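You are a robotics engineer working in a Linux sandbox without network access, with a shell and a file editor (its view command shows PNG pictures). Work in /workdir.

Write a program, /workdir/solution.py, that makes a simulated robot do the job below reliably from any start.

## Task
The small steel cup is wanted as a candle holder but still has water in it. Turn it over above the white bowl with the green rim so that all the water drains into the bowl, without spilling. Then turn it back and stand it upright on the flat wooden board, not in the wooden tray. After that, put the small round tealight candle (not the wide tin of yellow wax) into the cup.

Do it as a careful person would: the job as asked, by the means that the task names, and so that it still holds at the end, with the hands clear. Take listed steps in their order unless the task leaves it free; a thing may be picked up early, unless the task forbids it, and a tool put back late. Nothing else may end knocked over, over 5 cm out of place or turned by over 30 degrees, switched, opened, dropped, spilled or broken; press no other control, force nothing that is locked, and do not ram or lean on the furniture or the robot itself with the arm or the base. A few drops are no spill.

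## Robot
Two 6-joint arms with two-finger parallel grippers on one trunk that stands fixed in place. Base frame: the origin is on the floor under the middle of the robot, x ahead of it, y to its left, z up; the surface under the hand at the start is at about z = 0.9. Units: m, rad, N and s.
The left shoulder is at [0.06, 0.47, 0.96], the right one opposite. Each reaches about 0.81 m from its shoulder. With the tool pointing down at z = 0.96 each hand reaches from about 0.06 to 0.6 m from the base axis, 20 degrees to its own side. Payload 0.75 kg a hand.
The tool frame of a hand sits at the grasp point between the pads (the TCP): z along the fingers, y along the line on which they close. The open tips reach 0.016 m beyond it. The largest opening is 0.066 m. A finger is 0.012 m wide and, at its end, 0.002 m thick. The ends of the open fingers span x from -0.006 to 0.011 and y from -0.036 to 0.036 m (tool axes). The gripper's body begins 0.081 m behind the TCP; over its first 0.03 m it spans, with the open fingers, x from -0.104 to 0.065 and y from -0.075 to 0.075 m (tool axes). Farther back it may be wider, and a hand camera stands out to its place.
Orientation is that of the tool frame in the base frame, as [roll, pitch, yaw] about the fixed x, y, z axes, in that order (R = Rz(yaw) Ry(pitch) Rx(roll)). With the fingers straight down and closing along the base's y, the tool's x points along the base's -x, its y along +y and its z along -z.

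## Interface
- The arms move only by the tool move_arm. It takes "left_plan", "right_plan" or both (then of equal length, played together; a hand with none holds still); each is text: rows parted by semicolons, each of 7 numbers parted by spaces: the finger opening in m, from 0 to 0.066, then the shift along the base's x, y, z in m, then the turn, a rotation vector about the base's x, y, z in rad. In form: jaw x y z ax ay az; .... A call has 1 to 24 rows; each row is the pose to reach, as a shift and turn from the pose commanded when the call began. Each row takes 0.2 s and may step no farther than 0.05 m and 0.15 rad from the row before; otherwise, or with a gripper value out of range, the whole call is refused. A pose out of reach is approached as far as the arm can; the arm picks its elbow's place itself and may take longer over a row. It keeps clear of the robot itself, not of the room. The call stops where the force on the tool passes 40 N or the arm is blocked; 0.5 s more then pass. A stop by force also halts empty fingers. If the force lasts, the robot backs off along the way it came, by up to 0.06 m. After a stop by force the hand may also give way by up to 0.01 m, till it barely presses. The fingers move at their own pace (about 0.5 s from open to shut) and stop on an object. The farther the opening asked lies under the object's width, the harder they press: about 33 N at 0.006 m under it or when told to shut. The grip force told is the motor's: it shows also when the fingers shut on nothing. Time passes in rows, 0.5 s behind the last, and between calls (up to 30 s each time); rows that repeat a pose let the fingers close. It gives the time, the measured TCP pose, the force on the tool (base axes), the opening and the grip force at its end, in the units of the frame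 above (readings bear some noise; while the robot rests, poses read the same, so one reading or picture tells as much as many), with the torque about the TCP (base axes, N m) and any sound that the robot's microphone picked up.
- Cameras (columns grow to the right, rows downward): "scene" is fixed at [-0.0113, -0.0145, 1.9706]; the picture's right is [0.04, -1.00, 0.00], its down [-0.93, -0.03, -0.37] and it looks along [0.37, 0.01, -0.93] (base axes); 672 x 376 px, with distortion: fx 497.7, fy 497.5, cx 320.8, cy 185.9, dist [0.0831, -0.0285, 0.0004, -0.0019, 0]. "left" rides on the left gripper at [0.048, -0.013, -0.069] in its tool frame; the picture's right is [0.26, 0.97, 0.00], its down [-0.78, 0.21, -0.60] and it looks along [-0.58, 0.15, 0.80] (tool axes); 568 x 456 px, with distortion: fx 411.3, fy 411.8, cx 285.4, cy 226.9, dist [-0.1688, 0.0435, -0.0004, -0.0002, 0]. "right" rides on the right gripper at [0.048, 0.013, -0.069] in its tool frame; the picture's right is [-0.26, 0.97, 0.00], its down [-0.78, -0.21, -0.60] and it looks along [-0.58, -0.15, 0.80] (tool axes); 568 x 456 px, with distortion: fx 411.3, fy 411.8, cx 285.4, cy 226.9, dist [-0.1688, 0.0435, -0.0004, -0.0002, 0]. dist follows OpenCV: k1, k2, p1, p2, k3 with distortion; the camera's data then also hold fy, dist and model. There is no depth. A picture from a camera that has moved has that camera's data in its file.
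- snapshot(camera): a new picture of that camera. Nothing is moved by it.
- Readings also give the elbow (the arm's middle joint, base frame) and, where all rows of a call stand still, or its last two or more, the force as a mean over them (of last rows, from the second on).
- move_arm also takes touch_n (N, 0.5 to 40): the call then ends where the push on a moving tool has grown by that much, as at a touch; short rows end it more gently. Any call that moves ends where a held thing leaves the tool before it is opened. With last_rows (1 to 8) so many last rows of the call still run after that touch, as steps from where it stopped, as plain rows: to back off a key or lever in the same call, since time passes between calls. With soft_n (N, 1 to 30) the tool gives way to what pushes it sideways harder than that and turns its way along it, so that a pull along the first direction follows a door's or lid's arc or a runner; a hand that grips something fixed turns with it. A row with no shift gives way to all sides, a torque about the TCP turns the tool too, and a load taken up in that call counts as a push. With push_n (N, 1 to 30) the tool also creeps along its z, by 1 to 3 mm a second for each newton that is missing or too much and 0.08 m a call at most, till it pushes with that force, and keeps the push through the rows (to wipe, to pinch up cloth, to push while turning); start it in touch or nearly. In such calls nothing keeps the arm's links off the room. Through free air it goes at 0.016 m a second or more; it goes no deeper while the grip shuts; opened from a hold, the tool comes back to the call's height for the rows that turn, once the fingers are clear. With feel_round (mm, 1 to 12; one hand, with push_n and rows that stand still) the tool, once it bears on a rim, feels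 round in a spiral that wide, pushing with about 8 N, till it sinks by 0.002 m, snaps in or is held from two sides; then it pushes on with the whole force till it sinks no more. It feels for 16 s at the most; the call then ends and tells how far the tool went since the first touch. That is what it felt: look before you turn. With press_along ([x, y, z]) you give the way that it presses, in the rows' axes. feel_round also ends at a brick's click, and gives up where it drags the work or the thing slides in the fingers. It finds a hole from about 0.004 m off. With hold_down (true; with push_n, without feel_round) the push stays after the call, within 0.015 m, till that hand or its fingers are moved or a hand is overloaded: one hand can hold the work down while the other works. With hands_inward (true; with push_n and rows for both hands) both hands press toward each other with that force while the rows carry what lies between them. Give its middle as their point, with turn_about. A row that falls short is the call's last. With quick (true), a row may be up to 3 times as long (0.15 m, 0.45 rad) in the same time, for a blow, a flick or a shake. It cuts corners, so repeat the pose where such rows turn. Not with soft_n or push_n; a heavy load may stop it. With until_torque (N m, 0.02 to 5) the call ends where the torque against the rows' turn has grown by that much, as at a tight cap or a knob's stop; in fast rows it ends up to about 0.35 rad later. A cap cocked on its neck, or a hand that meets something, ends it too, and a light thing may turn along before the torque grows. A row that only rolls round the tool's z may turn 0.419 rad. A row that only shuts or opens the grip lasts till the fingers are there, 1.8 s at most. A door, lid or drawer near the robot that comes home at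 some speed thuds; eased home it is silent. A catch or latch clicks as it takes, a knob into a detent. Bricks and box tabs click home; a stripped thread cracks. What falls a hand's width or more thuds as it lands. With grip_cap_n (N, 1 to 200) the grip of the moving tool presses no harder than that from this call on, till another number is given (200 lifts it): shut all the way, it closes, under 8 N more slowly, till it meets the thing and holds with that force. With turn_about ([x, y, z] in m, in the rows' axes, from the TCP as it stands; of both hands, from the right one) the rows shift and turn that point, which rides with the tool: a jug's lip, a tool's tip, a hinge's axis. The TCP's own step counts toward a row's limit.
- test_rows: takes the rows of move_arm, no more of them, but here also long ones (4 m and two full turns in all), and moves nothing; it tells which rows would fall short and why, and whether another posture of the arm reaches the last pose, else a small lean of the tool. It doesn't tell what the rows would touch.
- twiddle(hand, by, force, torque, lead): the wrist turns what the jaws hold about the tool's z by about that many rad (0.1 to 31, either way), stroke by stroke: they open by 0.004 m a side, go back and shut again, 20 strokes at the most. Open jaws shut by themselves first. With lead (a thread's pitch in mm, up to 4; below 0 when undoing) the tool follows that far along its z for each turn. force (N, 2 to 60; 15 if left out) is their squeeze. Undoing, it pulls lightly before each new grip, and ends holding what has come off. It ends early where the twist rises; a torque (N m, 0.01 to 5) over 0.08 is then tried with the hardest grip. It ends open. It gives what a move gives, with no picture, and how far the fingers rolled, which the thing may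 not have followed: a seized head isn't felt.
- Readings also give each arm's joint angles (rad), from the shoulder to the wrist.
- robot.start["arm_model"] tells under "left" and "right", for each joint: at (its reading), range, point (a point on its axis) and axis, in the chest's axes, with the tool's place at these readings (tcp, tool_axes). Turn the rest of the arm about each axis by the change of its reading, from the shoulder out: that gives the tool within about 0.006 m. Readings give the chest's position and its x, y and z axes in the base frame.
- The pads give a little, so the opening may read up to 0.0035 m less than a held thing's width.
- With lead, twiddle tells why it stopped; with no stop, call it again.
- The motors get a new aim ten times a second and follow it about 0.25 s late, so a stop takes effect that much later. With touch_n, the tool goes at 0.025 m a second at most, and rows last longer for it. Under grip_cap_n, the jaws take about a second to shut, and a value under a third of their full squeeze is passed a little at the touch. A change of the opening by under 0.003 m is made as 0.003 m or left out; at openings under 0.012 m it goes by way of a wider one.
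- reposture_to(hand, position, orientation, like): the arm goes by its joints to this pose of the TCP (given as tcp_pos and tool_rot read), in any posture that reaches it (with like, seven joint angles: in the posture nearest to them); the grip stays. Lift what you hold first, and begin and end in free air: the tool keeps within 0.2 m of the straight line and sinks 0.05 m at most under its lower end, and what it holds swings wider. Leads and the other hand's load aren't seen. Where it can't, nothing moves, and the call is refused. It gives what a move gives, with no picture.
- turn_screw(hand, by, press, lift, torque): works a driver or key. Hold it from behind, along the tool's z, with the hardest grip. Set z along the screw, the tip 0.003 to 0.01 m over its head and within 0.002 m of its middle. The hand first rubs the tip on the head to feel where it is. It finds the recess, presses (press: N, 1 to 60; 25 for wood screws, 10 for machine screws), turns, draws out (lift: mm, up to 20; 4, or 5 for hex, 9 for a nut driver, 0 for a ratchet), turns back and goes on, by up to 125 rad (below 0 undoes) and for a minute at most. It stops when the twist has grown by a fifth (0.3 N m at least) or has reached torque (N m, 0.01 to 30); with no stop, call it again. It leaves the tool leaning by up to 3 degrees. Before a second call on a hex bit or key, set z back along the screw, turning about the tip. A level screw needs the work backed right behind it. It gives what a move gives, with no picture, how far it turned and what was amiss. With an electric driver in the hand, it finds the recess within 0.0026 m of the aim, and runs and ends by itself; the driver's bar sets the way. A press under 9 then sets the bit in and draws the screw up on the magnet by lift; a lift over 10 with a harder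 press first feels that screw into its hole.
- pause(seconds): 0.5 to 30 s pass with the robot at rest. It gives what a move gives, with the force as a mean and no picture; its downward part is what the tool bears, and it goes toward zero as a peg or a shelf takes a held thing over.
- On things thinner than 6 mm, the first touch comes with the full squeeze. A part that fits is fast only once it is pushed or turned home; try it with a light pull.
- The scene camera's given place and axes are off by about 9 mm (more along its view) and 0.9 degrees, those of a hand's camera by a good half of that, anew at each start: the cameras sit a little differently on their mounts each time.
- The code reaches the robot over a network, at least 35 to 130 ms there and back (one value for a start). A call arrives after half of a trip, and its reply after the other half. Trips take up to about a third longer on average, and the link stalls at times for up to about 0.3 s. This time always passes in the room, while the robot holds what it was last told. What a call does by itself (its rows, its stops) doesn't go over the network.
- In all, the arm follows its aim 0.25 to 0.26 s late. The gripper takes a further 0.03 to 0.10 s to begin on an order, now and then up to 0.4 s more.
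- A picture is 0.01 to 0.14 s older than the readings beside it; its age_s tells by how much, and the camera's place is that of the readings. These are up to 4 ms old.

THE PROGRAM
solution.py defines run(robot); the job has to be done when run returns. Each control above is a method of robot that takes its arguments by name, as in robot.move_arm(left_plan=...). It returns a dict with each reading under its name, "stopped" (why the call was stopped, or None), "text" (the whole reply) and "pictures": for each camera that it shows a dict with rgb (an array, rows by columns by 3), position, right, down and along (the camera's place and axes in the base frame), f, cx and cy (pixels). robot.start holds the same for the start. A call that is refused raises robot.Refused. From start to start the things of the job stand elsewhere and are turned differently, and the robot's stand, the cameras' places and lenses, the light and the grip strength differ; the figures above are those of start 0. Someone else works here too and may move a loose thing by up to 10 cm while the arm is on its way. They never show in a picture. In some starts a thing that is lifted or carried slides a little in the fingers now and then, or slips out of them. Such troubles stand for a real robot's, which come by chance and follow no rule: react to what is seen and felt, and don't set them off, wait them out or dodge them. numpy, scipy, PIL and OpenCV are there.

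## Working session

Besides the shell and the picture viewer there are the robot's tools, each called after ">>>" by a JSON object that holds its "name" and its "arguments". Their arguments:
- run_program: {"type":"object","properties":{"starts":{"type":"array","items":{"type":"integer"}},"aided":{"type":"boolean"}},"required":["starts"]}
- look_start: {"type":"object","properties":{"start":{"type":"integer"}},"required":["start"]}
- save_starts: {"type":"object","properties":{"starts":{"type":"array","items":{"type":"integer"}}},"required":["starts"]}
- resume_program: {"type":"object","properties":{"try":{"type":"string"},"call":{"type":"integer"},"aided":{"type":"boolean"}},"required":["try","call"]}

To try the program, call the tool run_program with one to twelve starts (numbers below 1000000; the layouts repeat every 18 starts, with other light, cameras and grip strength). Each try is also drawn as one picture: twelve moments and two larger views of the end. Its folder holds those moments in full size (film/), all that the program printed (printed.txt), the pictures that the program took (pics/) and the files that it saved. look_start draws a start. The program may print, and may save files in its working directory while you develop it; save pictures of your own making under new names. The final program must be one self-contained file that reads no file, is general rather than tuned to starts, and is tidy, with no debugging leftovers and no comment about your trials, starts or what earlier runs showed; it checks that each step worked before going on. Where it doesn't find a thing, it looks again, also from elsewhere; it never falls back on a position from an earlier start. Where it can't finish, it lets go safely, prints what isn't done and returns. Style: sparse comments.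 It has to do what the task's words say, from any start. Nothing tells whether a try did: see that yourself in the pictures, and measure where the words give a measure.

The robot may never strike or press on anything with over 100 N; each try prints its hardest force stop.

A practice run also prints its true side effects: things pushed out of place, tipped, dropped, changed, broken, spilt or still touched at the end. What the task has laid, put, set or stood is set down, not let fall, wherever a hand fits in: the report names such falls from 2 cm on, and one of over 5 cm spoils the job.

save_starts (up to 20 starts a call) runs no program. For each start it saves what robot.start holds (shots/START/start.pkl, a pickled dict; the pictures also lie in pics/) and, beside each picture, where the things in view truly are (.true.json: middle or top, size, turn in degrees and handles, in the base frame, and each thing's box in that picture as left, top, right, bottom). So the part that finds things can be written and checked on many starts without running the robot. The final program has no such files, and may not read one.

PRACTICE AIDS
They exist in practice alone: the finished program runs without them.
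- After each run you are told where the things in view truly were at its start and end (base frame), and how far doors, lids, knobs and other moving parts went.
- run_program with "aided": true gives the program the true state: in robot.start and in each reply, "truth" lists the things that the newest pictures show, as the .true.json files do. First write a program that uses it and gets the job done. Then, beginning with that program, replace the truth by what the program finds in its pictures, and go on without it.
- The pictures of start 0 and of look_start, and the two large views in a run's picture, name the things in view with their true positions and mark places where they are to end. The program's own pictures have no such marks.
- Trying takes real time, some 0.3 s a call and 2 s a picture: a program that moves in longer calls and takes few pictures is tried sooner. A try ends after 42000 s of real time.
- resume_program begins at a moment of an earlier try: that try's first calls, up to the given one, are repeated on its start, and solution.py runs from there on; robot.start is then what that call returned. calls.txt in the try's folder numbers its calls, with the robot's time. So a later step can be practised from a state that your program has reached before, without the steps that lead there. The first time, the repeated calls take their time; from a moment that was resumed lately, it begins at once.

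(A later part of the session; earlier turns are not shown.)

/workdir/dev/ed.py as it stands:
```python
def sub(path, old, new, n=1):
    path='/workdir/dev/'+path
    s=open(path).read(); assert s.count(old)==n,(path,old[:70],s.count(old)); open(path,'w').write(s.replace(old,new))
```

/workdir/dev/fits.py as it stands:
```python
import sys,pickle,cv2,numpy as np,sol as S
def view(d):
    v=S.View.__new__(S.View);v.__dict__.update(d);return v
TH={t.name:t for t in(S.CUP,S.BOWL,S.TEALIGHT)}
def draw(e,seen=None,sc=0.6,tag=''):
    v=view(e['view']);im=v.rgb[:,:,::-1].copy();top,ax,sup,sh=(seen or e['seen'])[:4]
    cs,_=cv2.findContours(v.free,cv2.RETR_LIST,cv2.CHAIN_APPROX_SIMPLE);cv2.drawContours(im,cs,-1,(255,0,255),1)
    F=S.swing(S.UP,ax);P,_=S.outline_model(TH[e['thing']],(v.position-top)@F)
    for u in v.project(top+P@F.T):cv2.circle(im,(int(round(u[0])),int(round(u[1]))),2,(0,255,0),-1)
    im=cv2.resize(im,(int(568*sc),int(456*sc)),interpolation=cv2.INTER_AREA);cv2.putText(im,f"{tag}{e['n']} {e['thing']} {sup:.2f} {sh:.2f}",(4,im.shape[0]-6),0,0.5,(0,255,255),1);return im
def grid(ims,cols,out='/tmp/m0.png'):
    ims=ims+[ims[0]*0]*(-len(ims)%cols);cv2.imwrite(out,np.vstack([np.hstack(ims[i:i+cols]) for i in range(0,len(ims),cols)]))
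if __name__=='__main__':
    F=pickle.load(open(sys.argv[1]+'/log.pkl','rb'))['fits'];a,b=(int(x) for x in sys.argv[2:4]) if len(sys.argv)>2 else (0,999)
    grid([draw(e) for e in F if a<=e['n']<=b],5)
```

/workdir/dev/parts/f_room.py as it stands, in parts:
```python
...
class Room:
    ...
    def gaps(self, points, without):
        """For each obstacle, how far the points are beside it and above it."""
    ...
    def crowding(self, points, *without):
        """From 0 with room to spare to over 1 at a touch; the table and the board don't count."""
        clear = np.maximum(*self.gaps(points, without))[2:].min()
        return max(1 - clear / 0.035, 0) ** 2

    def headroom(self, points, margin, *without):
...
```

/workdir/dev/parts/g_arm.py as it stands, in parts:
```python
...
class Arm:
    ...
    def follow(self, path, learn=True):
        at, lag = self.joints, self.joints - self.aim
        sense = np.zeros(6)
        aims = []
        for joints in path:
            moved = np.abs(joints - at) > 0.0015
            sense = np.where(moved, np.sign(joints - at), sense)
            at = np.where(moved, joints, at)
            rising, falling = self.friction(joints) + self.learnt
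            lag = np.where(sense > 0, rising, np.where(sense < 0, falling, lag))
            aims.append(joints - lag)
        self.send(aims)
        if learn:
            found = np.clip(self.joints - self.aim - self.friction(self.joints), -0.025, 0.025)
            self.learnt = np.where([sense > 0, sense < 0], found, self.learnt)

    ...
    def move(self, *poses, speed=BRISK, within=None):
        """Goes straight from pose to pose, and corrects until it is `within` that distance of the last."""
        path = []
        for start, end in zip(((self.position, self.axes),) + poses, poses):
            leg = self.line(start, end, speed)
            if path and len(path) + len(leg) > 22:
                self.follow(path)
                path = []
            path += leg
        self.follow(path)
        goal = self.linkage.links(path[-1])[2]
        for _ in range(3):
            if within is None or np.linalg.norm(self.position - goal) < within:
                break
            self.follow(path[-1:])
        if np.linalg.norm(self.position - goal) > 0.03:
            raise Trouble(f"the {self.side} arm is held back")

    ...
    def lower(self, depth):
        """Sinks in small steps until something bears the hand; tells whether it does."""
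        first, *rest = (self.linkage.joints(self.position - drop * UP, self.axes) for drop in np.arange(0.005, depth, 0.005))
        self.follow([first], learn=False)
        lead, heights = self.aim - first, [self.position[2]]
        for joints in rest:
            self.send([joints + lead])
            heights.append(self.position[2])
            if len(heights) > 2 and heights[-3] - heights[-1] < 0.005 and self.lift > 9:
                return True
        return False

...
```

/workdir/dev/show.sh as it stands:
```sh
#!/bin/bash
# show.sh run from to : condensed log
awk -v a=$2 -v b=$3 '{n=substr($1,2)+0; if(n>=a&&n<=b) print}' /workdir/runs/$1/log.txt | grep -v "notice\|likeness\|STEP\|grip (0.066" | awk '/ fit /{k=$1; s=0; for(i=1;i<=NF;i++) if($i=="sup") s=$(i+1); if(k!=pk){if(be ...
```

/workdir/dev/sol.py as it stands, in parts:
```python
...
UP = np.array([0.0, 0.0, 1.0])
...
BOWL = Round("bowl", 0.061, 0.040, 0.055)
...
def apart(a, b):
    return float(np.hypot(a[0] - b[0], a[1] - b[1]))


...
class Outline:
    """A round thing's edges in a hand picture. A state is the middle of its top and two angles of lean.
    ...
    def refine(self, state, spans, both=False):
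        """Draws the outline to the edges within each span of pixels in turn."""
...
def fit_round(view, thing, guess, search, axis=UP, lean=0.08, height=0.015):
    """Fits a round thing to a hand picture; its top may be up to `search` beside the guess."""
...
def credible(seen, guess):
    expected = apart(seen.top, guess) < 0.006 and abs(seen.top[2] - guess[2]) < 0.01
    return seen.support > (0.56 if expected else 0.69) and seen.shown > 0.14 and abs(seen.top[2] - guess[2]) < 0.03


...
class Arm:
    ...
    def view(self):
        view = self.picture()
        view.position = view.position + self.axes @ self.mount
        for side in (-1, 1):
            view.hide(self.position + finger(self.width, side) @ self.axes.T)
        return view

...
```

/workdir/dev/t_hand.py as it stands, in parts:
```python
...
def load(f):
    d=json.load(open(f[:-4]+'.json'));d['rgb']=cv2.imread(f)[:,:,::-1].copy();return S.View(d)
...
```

```bash
cd /workdir/dev && cat > /tmp/e.py <<'E'
from ed import sub
sub('parts/f_room.py','''        """From 0 with room to spare to over 1 at a touch; the table and the board don't count."""
        clear = np.maximum(*self.gaps(points, without))[2:].min()
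        return max(1 - clear / 0.035, 0) ** 2
''','''        """From 0 with room to spare to over 1 at a touch. Being close above the table or the board doesn't count."""
        beside, above = self.gaps(points, without)
        clear = min(np.maximum(beside, above)[2:].min(), beside[1, above[1] < 0].min(initial=1))
        return max(1 - clear / 0.035, 0) ** 2
''')
sub('parts/g_arm.py','''        if learn:
            found''','''        if learn and self.lift < BORNE:
            found''')
sub('parts/g_arm.py','''            if within is None or np.linalg.norm(self.position - goal) < within:
''','''            if within is None or np.linalg.norm(self.position - goal) < within or self.lift > BORNE:
''')
sub('parts/g_arm.py','''BALL = ''','''TOUCHING, BORNE = 9, 16  # upward forces, as read, of a hand that meets something and of one that rests on it
BALL = ''')
sub('parts/g_arm.py','self.lift > 9:','self.lift > TOUCHING:')
E
PYTHONPATH=. python3 /tmp/e.py; ./build.sh; ./show.sh 032_start24 6 24 | cut -c1-140; echo; ./show.sh 032_start18 12 32 | cut -c1-140; echo; ./show.sh 032_start16 14 28 | cut -c1-140
```

```text
[6 0s] PICK left cup pitch 60 slew 45
[7 12s] move l to [ 344. 218. 1012.] err [-1. -1.8 1.6] rot 0.5 w 65.9
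[8 12s] fit cup [391. 214. 955.] off [ -5.3 -11.5 5.3] axis [-1.3 1.4] sup 0.90 shown 0.80 true [0.389, 0.22, 0.925] tilt 0
[9 14s] move l to [360. 210. 984.] err [-1.6 -2.5 -0.6] rot 0.4 w 65.9 within 0.004
[10 14s] fit cup [389. 215. 954.] off [-1.5 0.2 -0.9] axis [-1.2 1.7] sup 0.88 shown 0.87 true [0.389, 0.22, 0.925] tilt 0
[11 17s] move l to [367. 211. 938.] err [0.2 0.5 0.8] rot 0.1 w 65.9 within 0.003
[12 17s] fit cup [387. 215. 954.] off [-2.5 0.4 -0.8] axis [-1.3 1.7] sup 0.88 shown 1.00 true [0.389, 0.22, 0.925] tilt 0
[12 17s] register [ -9.2 -10.9 0. ]
[14 20s] move l to [389. 215. 937.] err [ 1.2 0.1 -0.8] rot 0.2 w 65.9 within 0.002
[16 23s] grip (0, 200) w 52.1 at [389.3 215.4 936.8]
[17 25s] move l to [389. 215. 962.] err [-1.9 2.2 -1.6] rot 0.9 w 53.2
[18 25s] fit cup [385. 217. 961.] off [ 5.4 1. -6.6] axis [-9.4 0.4] sup 0.86 shown 0.62 true [0.389, 0.222, 0.933] tilt 9
[18 25s] check_hold top [ 1.9 -0.1 -2.3] pitch 69 w 53.2 secure False
[19 30s] move l to [389. 216. 987.] err [-0.4 -1.6 -0.9] rot 0.8 w 53.2
[20 30s] fit cup [386. 214. 987.] off [-0. 0.4 -0.6] axis [-0.5 2.1] sup 0.91 shown 0.62 true [0.386, 0.217, 0.959] tilt 1
[20 30s] check_hold top [ 2.1 0.3 -1.7] pitch 69 w 53.2 secure False
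[21 32s] move l to [389. 215. 971.] err [ 1.3 0.6 -1. ] rot 0.2 w 53.2 within 0.004
[22 32s] fit cup [388. 216. 970.] off [-0.4 -0.1 -0.2] axis [-0.2 2. ] sup 0.90 shown 0.63 true [0.388, 0.219, 0.942] tilt 1
[22 32s] check_hold top [ 2.5 0.3 -1.7] pitch 69 w 53.2 secure False
[23 33s] sink z 965.3 w 53.2 fz 6.4 xy [390.3 216.3]
[24 34s] sink z 960.5 w 53.2 fz 6.4 xy [389.6 216.7]

[12 21s] move r to [352. 138. 943.] err [ 1.8 -0.1 -0.4] rot 0.2 w 66.1 within 0.003
[13 21s] fit cup [371. 151. 959.] off [-1.1 0.2 -0.6] axis [ 1.9 -0.6] sup 0.90 shown 1.00 true [0.375, 0.148, 0.925] tilt 0
[13 21s] register [12.7 10.8 0. ]
[16 24s] move r to [351. 138. 943.] err [0.5 0.2 0.2] rot 0.3 w 66.1 within 0.002
[18 27s] move r to [371. 151. 943.] err [ 0.4 -3.3 -0.5] rot 0.4 w 66.1 within 0.002
[20 29s] grip (0, 200) w 53.9 at [371.9 149.5 943.5]
[21 31s] move r to [372. 150. 968.] err [ -2.9 -9.6 -10.9] rot 1.5 w 53.9
[22 31s] fit cup [377. 140. 969.] off [ 9.2 -1.3 -3.7] axis [10.1 -0.6] sup 0.74 shown 0.68 true [0.373, 0.137, 0.94] tilt 2
[22 31s] check_hold top [-13.3 -4.4 -3.6] pitch 38 w 53.9 secure True
[23 38s] move r to [ 351. 23. 1040.] err [3. 3.2 7.5] rot 1.0 w 52.8
[24 38s] fit cup [ 353. 24. 1063.] off [-7.6 -3.4 3. ] axis [-2.3 -3.1] sup 0.91 shown 0.51 true [0.357, 0.024, 1.033] tilt 5
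[24 38s] check_hold top [-11. -0.6 -11.3] pitch 43 w 52.8 secure True
[25 38s] fit bowl [650. 52. 962.] off [187.4 23.1 6.8] axis [-0.9 -1.4] sup 0.67 shown 0.68 true [0.467, 0.028, 0.928] tilt 0
[25 38s] FAILED
[28 46s] move r to [ 350. 24. 1040.] err [1. 2.1 6.5] rot 1.2 w 52.8
[29 46s] fit cup [ 351. 24. 1062.] off [-0.5 0. -0.6] axis [-1.9 -2.1] sup 0.92 shown 0.51 true [0.354, 0.024, 1.032] tilt 2
[29 46s] check_hold top [-10.3 -0.2 -11.1] pitch 43 w 52.8 secure True
[30 46s] fit bowl [464. 31. 961.] off [2.2 0.6 6. ] axis [-0.3 -2.2] sup 0.94 shown 0.27 true [0.467, 0.028, 0.928] tilt 0
[30 46s] register [14.5 8.1 0. ]
[31 50s] move r to [ 446. -10. 1013.] err [1. 2.8 2.9] rot 1.3 w 52.8 within 0.006
[32 50s] fit cup [ 446. -8. 1032.] off [-0.1 -0.1 0.8] axis [-1.2 -1.1] sup 0.93 shown 0.53 true [0.451, -0.01, 1.004] tilt 3
[32 50s] check_hold top [-10.8 -0.1 -11.8] pitch 43 w 52.8 secure True

[14 20s] fit cup [408. 24. 950.] off [0.7 0.9 0.9] axis [ 1.8 -0.2] sup 0.89 shown 1.00 true [0.406, 0.021, 0.925] tilt 0
[14 20s] register [5.7 0.1 0. ]
[15 22s] move l to [408. 23. 933.] err [ 0.8 -0.4 0.4] rot 0.5 w 66.0 within 0.002
[17 24s] grip (0, 200) w 50.2 at [409. 22.5 934.4]
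[18 26s] move l to [409. 22. 959.] err [-0.7 -1. -1.1] rot 0.4 w 52.3
[19 26s] fit cup [404. 28. 959.] off [ 2.8 -3. -2.6] axis [-13.5 21. ] sup 0.90 shown 0.63 true [0.409, 0.016, 0.938] tilt 27
[19 26s] check_hold top [ 6.3 0.3 -5.4] pitch 83 w 52.3 secure True
[20 34s] move l to [ 384. 42. 1050.] err [-0.9 1.9 -2. ] rot 0.1 w 52.3
[21 34s] fit cup [ 379. 49. 1053.] off [-0.3 -0.6 0.2] axis [1.2 0.7] sup 0.87 shown 0.62 true [0.379, 0.046, 1.027] tilt 1
[21 34s] check_hold top [ 5.9 -0.3 -5.6] pitch 83 w 52.3 secure True
[23 38s] move l to [384. 43. 963.] err [-1.9 1.4 2.1] rot 0.3 w 52.3 within 0.004
[24 38s] fit cup [381. 46. 964.] off [ 3.3 -3.1 -6.1] axis [-3.8 5.8] sup 0.82 shown 0.77 true [0.378, 0.047, 0.945] tilt 1
[24 38s] check_hold top [2.2 0.4 1.1] pitch 90 w 52.3 secure False
[26 40s] move l to [381. 46. 969.] err [ 0.1 -1.8 0.6] rot 0.3 w 52.3 within 0.004
[27 41s] sink z 962.0 w 52.3 fz 6.0 xy [380.9 44.1]
[28 42s] sink z 957.2 w 52.3 fz 6.4 xy [381.3 43.8]
```

```bash
cd /workdir/dev && cat > t_tmp.py <<'E'
from fits import *
import glob
out=[];ims=[]
for r in sorted(glob.glob('../runs/02[89]*')+glob.glob('../runs/03*')):
    try:F=pickle.load(open(r+'/log.pkl','rb'))['fits']
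    except Exception: continue
    for e in F:
        if e['thing']=='bowl' and e['search']>0.05:
            out.append((round(e['seen'][3],2),round(e['seen'][2],2),r.split('/')[-1],e['n']))
            if r.endswith('032_start18') or e['seen'][3]<0.3: ims.append(draw(e,sc=0.6,tag=r[-11:]+' '))
print(sorted(out));grid(ims[:10],5)
E
python3 t_tmp.py
```

```text
[(0.17, 0.89, '028_start1', 180), (0.17, 0.91, '032_start22', 23), (0.19, 0.9, '029_start17', 24), (0.22, 0.93, '032_start16', 57), (0.22, 0.95, '028_start1', 24), (0.24, 0.95, '030_start7', 90), (0.27, 0.94, '032_start18', 30), (0.28, 0.94, '029_start5', 25), (0.28, 0.94, '030_start9', 24), (0.28, 0.94, '031_start9', 99), (0.28, 0.95, '029_start9', 22), (0.29, 0.94, '029_start9', 92), (0.29, 0.94, '030_start5', 26), (0.29, 0.94, '032_start5', 24), (0.29, 0.95, '030_start16', 22), (0.29, 0.95, '030_start7', 24), (0.29, 0.95, '030_start7', 61), (0.29, 0.95, '031_start9', 24), (0.3, 0.94, '031_start5', 25), (0.33, 0.89, '032_start5', 97), (0.33, 0.93, '032_start24', 77), (0.33, 0.95, '028_start7', 135), (0.35, 0.94, '031_start13', 130), (0.36, 0.8, '030_start13', 24), (0.36, 0.92, '028_start7', 25), (0.37, 0.74, '031_start13', 23), (0.37, 0.76, '032_start13', 24), (0.37, 0.86, '029_start13', 24), (0.37, 0.94, '031_start7', 25), (0.37, 0.95, '028_start3', 25), (0.37, 0.95, '029_start3', 23), (0.38, 0.87, '029_start14', 24), (0.38, 0.93, '031_start10', 23), (0.38, 0.94, '032_start21', 26), (0.38, 0.94, '032_start7', 26), (0.38, 0.95, '029_start16', 22), (0.39, 0.93, '028_start10', 22), (0.4, 0.93, '030_start10', 25), (0.41, 0.9, '031_start16', 97), (0.42, 0.95, '031_start16', 21), (0.43, 0.96, '030_start7', 131), (0.44, 0.93, '029_start2', 193), (0.57, 0.94, '029_start2', 27), (0.68, 0.67, '032_start18', 25)]
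```

View /tmp/m0.png

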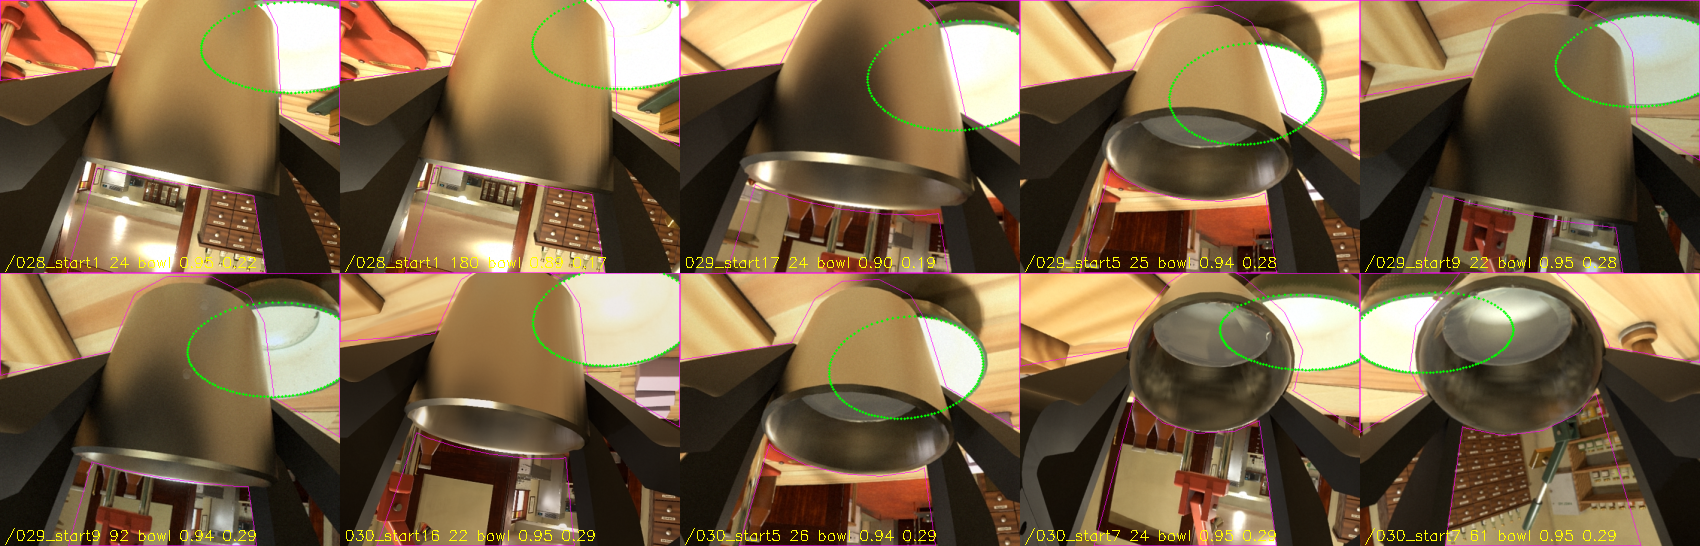

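```bash
cd /workdir/dev && cat > t_tmp.py <<'E'
from fits import *
from sol import *
F=pickle.load(open('../runs/032_start18/log.pkl','rb'))['fits']
e=[e for e in F if e['n']==25][0];v=view(e['view'])
for s in (0.055,0.04,0.03,0.02,0.012):
    r=fit_round(v,BOWL,e['guess'],s);print(s,(r.top-e['guess']).round(3),r.support,r.shown)
# how well is the bowl found when the guess is off?
import glob
rng=np.random.default_rng(0);res=[]
for r in sorted(glob.glob('../runs/02[89]*')+glob.glob('../runs/03*')):
    try:F=pickle.load(open(r+'/log.pkl','rb'))['fits']
    except Exception: continue
    for e in F:
        if e['thing']=='bowl' and e['search']>0.05 and e['seen'][2]>0.73:
            v=view(e['view']);t=e['seen'][0]
            for k in range(2):
                g=t+np.r_[rng.normal(0,0.015,2),0];g[2]=0.955
                a=fit_round(v,BOWL,g,0.055);b=fit_round(v,BOWL,g,0.025)
                res.append([(credible(x,g),apart(x.top,t)<0.012) for x in (a,b)])
res=np.array(res);print(len(res))
for k in (0,1):print('found',(res[:,k,0]&res[:,k,1]).sum(),'false',(res[:,k,0]&~res[:,k,1]).sum(),'none',(~res[:,k,0]).sum())
print('rescued',(~res[:,0,0]&res[:,1,0]&res[:,1,1]).sum())
E
python3 t_tmp.py
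```

```text
0.055 [0.187 0.023 0.007] 0.6749769977724764 0.6785714285714286
0.04 [0.018 0.01  0.   ] 0.5440557170706269 0.35714285714285715
0.03 [0.016 0.009 0.001] 0.5728055210211942 0.3392857142857143
0.02 [0.017 0.009 0.001] 0.5530957896660208 0.35714285714285715
0.012 [0.011 0.008 0.003] 0.7454369698637101 0.25
86
found 84 false 1 none 1
found 82 false 4 none 0
rescued 1
```

```bash
cd /workdir/dev && cat > t_tmp.py <<'E'
from fits import *
from sol import *
F=pickle.load(open('../runs/032_start18/log.pkl','rb'))['fits']
e=[e for e in F if e['n']==25][0];v=view(e['view']);e2=[e for e in F if e['n']==30][0]
grid([draw(e,fit_round(v,BOWL,e['guess'],0.03),sc=1),draw(e,e2['seen'],sc=1),draw(e2,sc=1)],3)
o=Outline(v,BOWL,e['guess'],UP,0.08,0.015)
print(o.refine(np.r_[e2['seen'][0],0,0],(7,5,3)),o.refine(np.r_[e['guess'],0,0],(12,9,7,5,3)))
E
python3 t_tmp.py
```

```text
Fit(state=array([ 0.46767736,  0.03241469,  0.95926668, -0.01536779, -0.02971791]), support=0.9324204639367379, shown=0.1875) Fit(state=array([ 0.47996891,  0.03750124,  0.95528786,  0.00232692, -0.02393672]), support=0.5492453028936432, shown=0.35714285714285715)
```

View /tmp/m0.png

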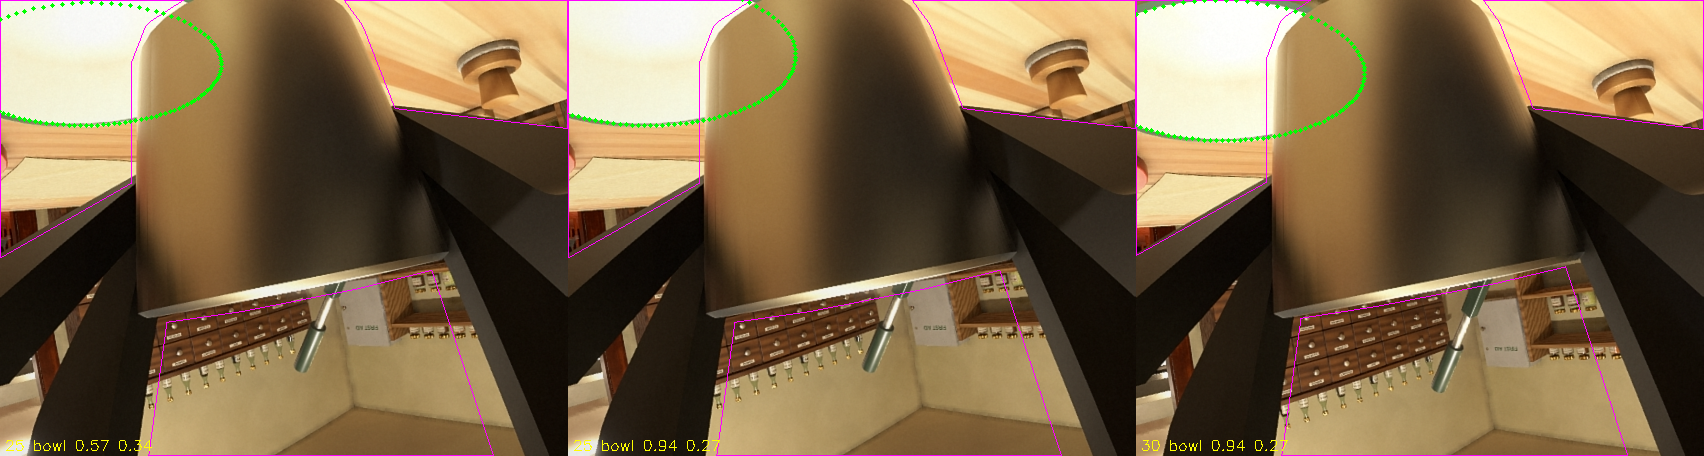

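```bash
cd /workdir/dev && wc -l parts/*.py && cat parts/a_head.py parts/b_view.py
```

```text
   55 parts/a_head.py
  102 parts/b_view.py
  127 parts/c_find.py
  226 parts/d_fit.py
  134 parts/e_kin.py
   71 parts/f_room.py
  210 parts/g_arm.py
  173 parts/h_plan.py
  510 parts/i_job.py
 1608 total
"""Empty the steel cup into the bowl, stand it on the board and put the tealight into it."""
from collections import namedtuple
from itertools import product

import cv2
import numpy as np
from scipy import ndimage
from scipy.interpolate import CubicSpline
from scipy.optimize import least_squares
from scipy.spatial.transform import Rotation

UP = np.array([0.0, 0.0, 1.0])
TABLE = 0.9
BACK = 0.52  # large things farther away than this count as tall
BOARD_SIZE = np.array([0.24, 0.16])
BOARD_HEIGHT = 0.02

Round = namedtuple("Round", "name radius foot height")
CUP = Round("cup", 0.0297, 0.0237, 0.050)
BOWL = Round("bowl", 0.061, 0.040, 0.055)
TEALIGHT = Round("tealight", 0.0187, 0.0187, 0.0185)
CUP_MOUTH = 0.0283

OPEN = 0.066
# Outline of a fingertip in the tool frame; y counts from the finger's inner face.
FINGER_EDGES = np.array([[[11.97, 8.06, 1.0], [9.01, 2.1, 15.3]],
                         [[8.5, -0.1, 16.0], [0.5, -0.1, 16.0]],
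                         [[-1.26, -0.07, 14.6], [-6.12, 1.29, 1.0]]]) / 1000


class Trouble(Exception):
    """A step that could not be done."""


def turn(axis, angle):
    return cv2.Rodrigues(np.asarray(axis, float) * angle)[0]


def rotvec(matrix):
    return Rotation.from_matrix(matrix).as_rotvec()


def unit(vector):
    return vector / (np.linalg.norm(vector, axis=-1, keepdims=True) + 1e-12)


def ring(count):
    angles = np.arange(count) * 2 * np.pi / count
    return np.stack([np.cos(angles), np.sin(angles), np.zeros(count)], -1)


def apart(a, b):
    return float(np.hypot(a[0] - b[0], a[1] - b[1]))


# ---------------------------------------------------------------- pictures

CELL = 0.002
MAP_X = np.arange(0.10, 0.80, CELL)
MAP_Y = np.arange(-0.66, 0.66, CELL)
MAP = np.dstack(np.meshgrid(MAP_X, MAP_Y, indexing="ij"))


def sample(image, pixels):
    pixels = np.asarray(pixels, np.float32)
    flat = pixels.reshape(-1, pixels.shape[-2], 2)
    values = cv2.remap(image, flat, None, cv2.INTER_LINEAR, borderMode=cv2.BORDER_REPLICATE)
    return values.reshape(pixels.shape[:-1] + image.shape[2:])


def shifted(image, rows, cols):
    """The image as seen from (rows, cols) further on, zero outside."""
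    matrix = np.float32([[1, 0, -cols], [0, 1, -rows]])
    return cv2.warpAffine(image, matrix, image.shape[1::-1])


def disc(radius):
    return cv2.getStructuringElement(cv2.MORPH_ELLIPSE, (2 * radius + 1, 2 * radius + 1))


def opened(mask, radius):
    return cv2.morphologyEx(mask.astype(np.uint8), cv2.MORPH_OPEN, disc(radius)) > 0


def colour_features(rgb, blur):
    """Log brightness, redness and yellowness."""
    r, g, b = np.log(cv2.GaussianBlur(rgb.astype(np.float32), (0, 0), blur) + 20).transpose(2, 0, 1)
    return np.dstack([(r + g + b) / 3, 1.5 * (r - g), 1.5 * (g - b)])


def gradients(image):
    """Change per pixel along columns and along rows."""
    return cv2.Sobel(image, cv2.CV_32F, 1, 0) / 8, cv2.Sobel(image, cv2.CV_32F, 0, 1) / 8


def edge_strength(across, along, half):
    """From 0 to 1: how clear an edge is, given the colour change across it and along it."""
    size = np.maximum(np.linalg.norm(across, axis=-1) - np.linalg.norm(along, axis=-1), 0)
    return size / (size + half)


class View:
    """A picture with the place of its camera and a mask of what the robot leaves in sight."""

    def __init__(self, picture, fixed=False):
        self.fixed = fixed
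        self.rgb = np.asarray(picture["rgb"])
        self.position = np.array(picture["position"], float)
        axes = np.array([picture["right"], picture["down"], picture["along"]], float).T
        self.axes = Rotation.from_matrix(axes).as_matrix()
        self.focal = np.array([picture["f"], picture.get("fy", picture["f"])], float)
        self.middle = np.array([picture["cx"], picture["cy"]], float)
        self.dist = np.array(picture.get("dist", np.zeros(5)), float)
        self.free = np.ones(self.rgb.shape[:2], np.uint8)

    def project(self, points):
        local = (points - self.position) @ self.axes
        depth = np.maximum(local[..., 2], 1e-3)
        x, y = local[..., 0] / depth, local[..., 1] / depth
        k1, k2, p1, p2, k3 = self.dist
        r2 = np.minimum(x * x + y * y, 1.5)
        radial = 1 + r2 * (k1 + r2 * (k2 + r2 * k3))
        bent = np.stack([x * radial + 2 * p1 * x * y + p2 * (r2 + 2 * x * x),
                         y * radial + p1 * (r2 + 2 * y * y) + 2 * p2 * x * y], -1)
        return np.clip(bent * self.focal + self.middle, -9000, 9000)

    def ray(self, pixel):
        matrix = np.array([[self.focal[0], 0, self.middle[0]], [0, self.focal[1], self.middle[1]], [0, 0, 1]])
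        x, y = cv2.undistortPoints(np.array([[pixel]], float), matrix, self.dist)[0, 0]
        return unit(self.axes @ [x, y, 1])

    def sees(self, pixels):
        pixels = np.asarray(pixels, np.float32)
        flat = pixels.reshape(-1, pixels.shape[-2], 2)
        return cv2.remap(self.free, flat, None, cv2.INTER_NEAREST).reshape(pixels.shape[:-1]) > 0

    def hide(self, points):
        hull = cv2.convexHull(self.project(points).round().astype(np.int32))
        cv2.fillConvexPoly(self.free, hull, 0)

    def plane(self, height):
        """The picture laid onto a level plane (rows along x, columns along y) and where it is valid."""
        pixels = self.project(np.dstack([MAP, np.full(MAP.shape[:2], height)])).astype(np.float32)
        image = cv2.remap(self.rgb, pixels, None, cv2.INTER_CUBIC, borderMode=cv2.BORDER_REPLICATE)
        return image, self.sees(pixels)


def map_point(row, col, height):
    return np.array([MAP_X[0] + row * CELL, MAP_Y[0] + col * CELL, height])


def peaks(score, spacing, count):
    rows, cols = np.nonzero((score == ndimage.maximum_filter(score, spacing)) & (score > 0))
    order = np.argsort(-score[rows, cols])[:count]
    return list(zip(rows[order], cols[order]))
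```

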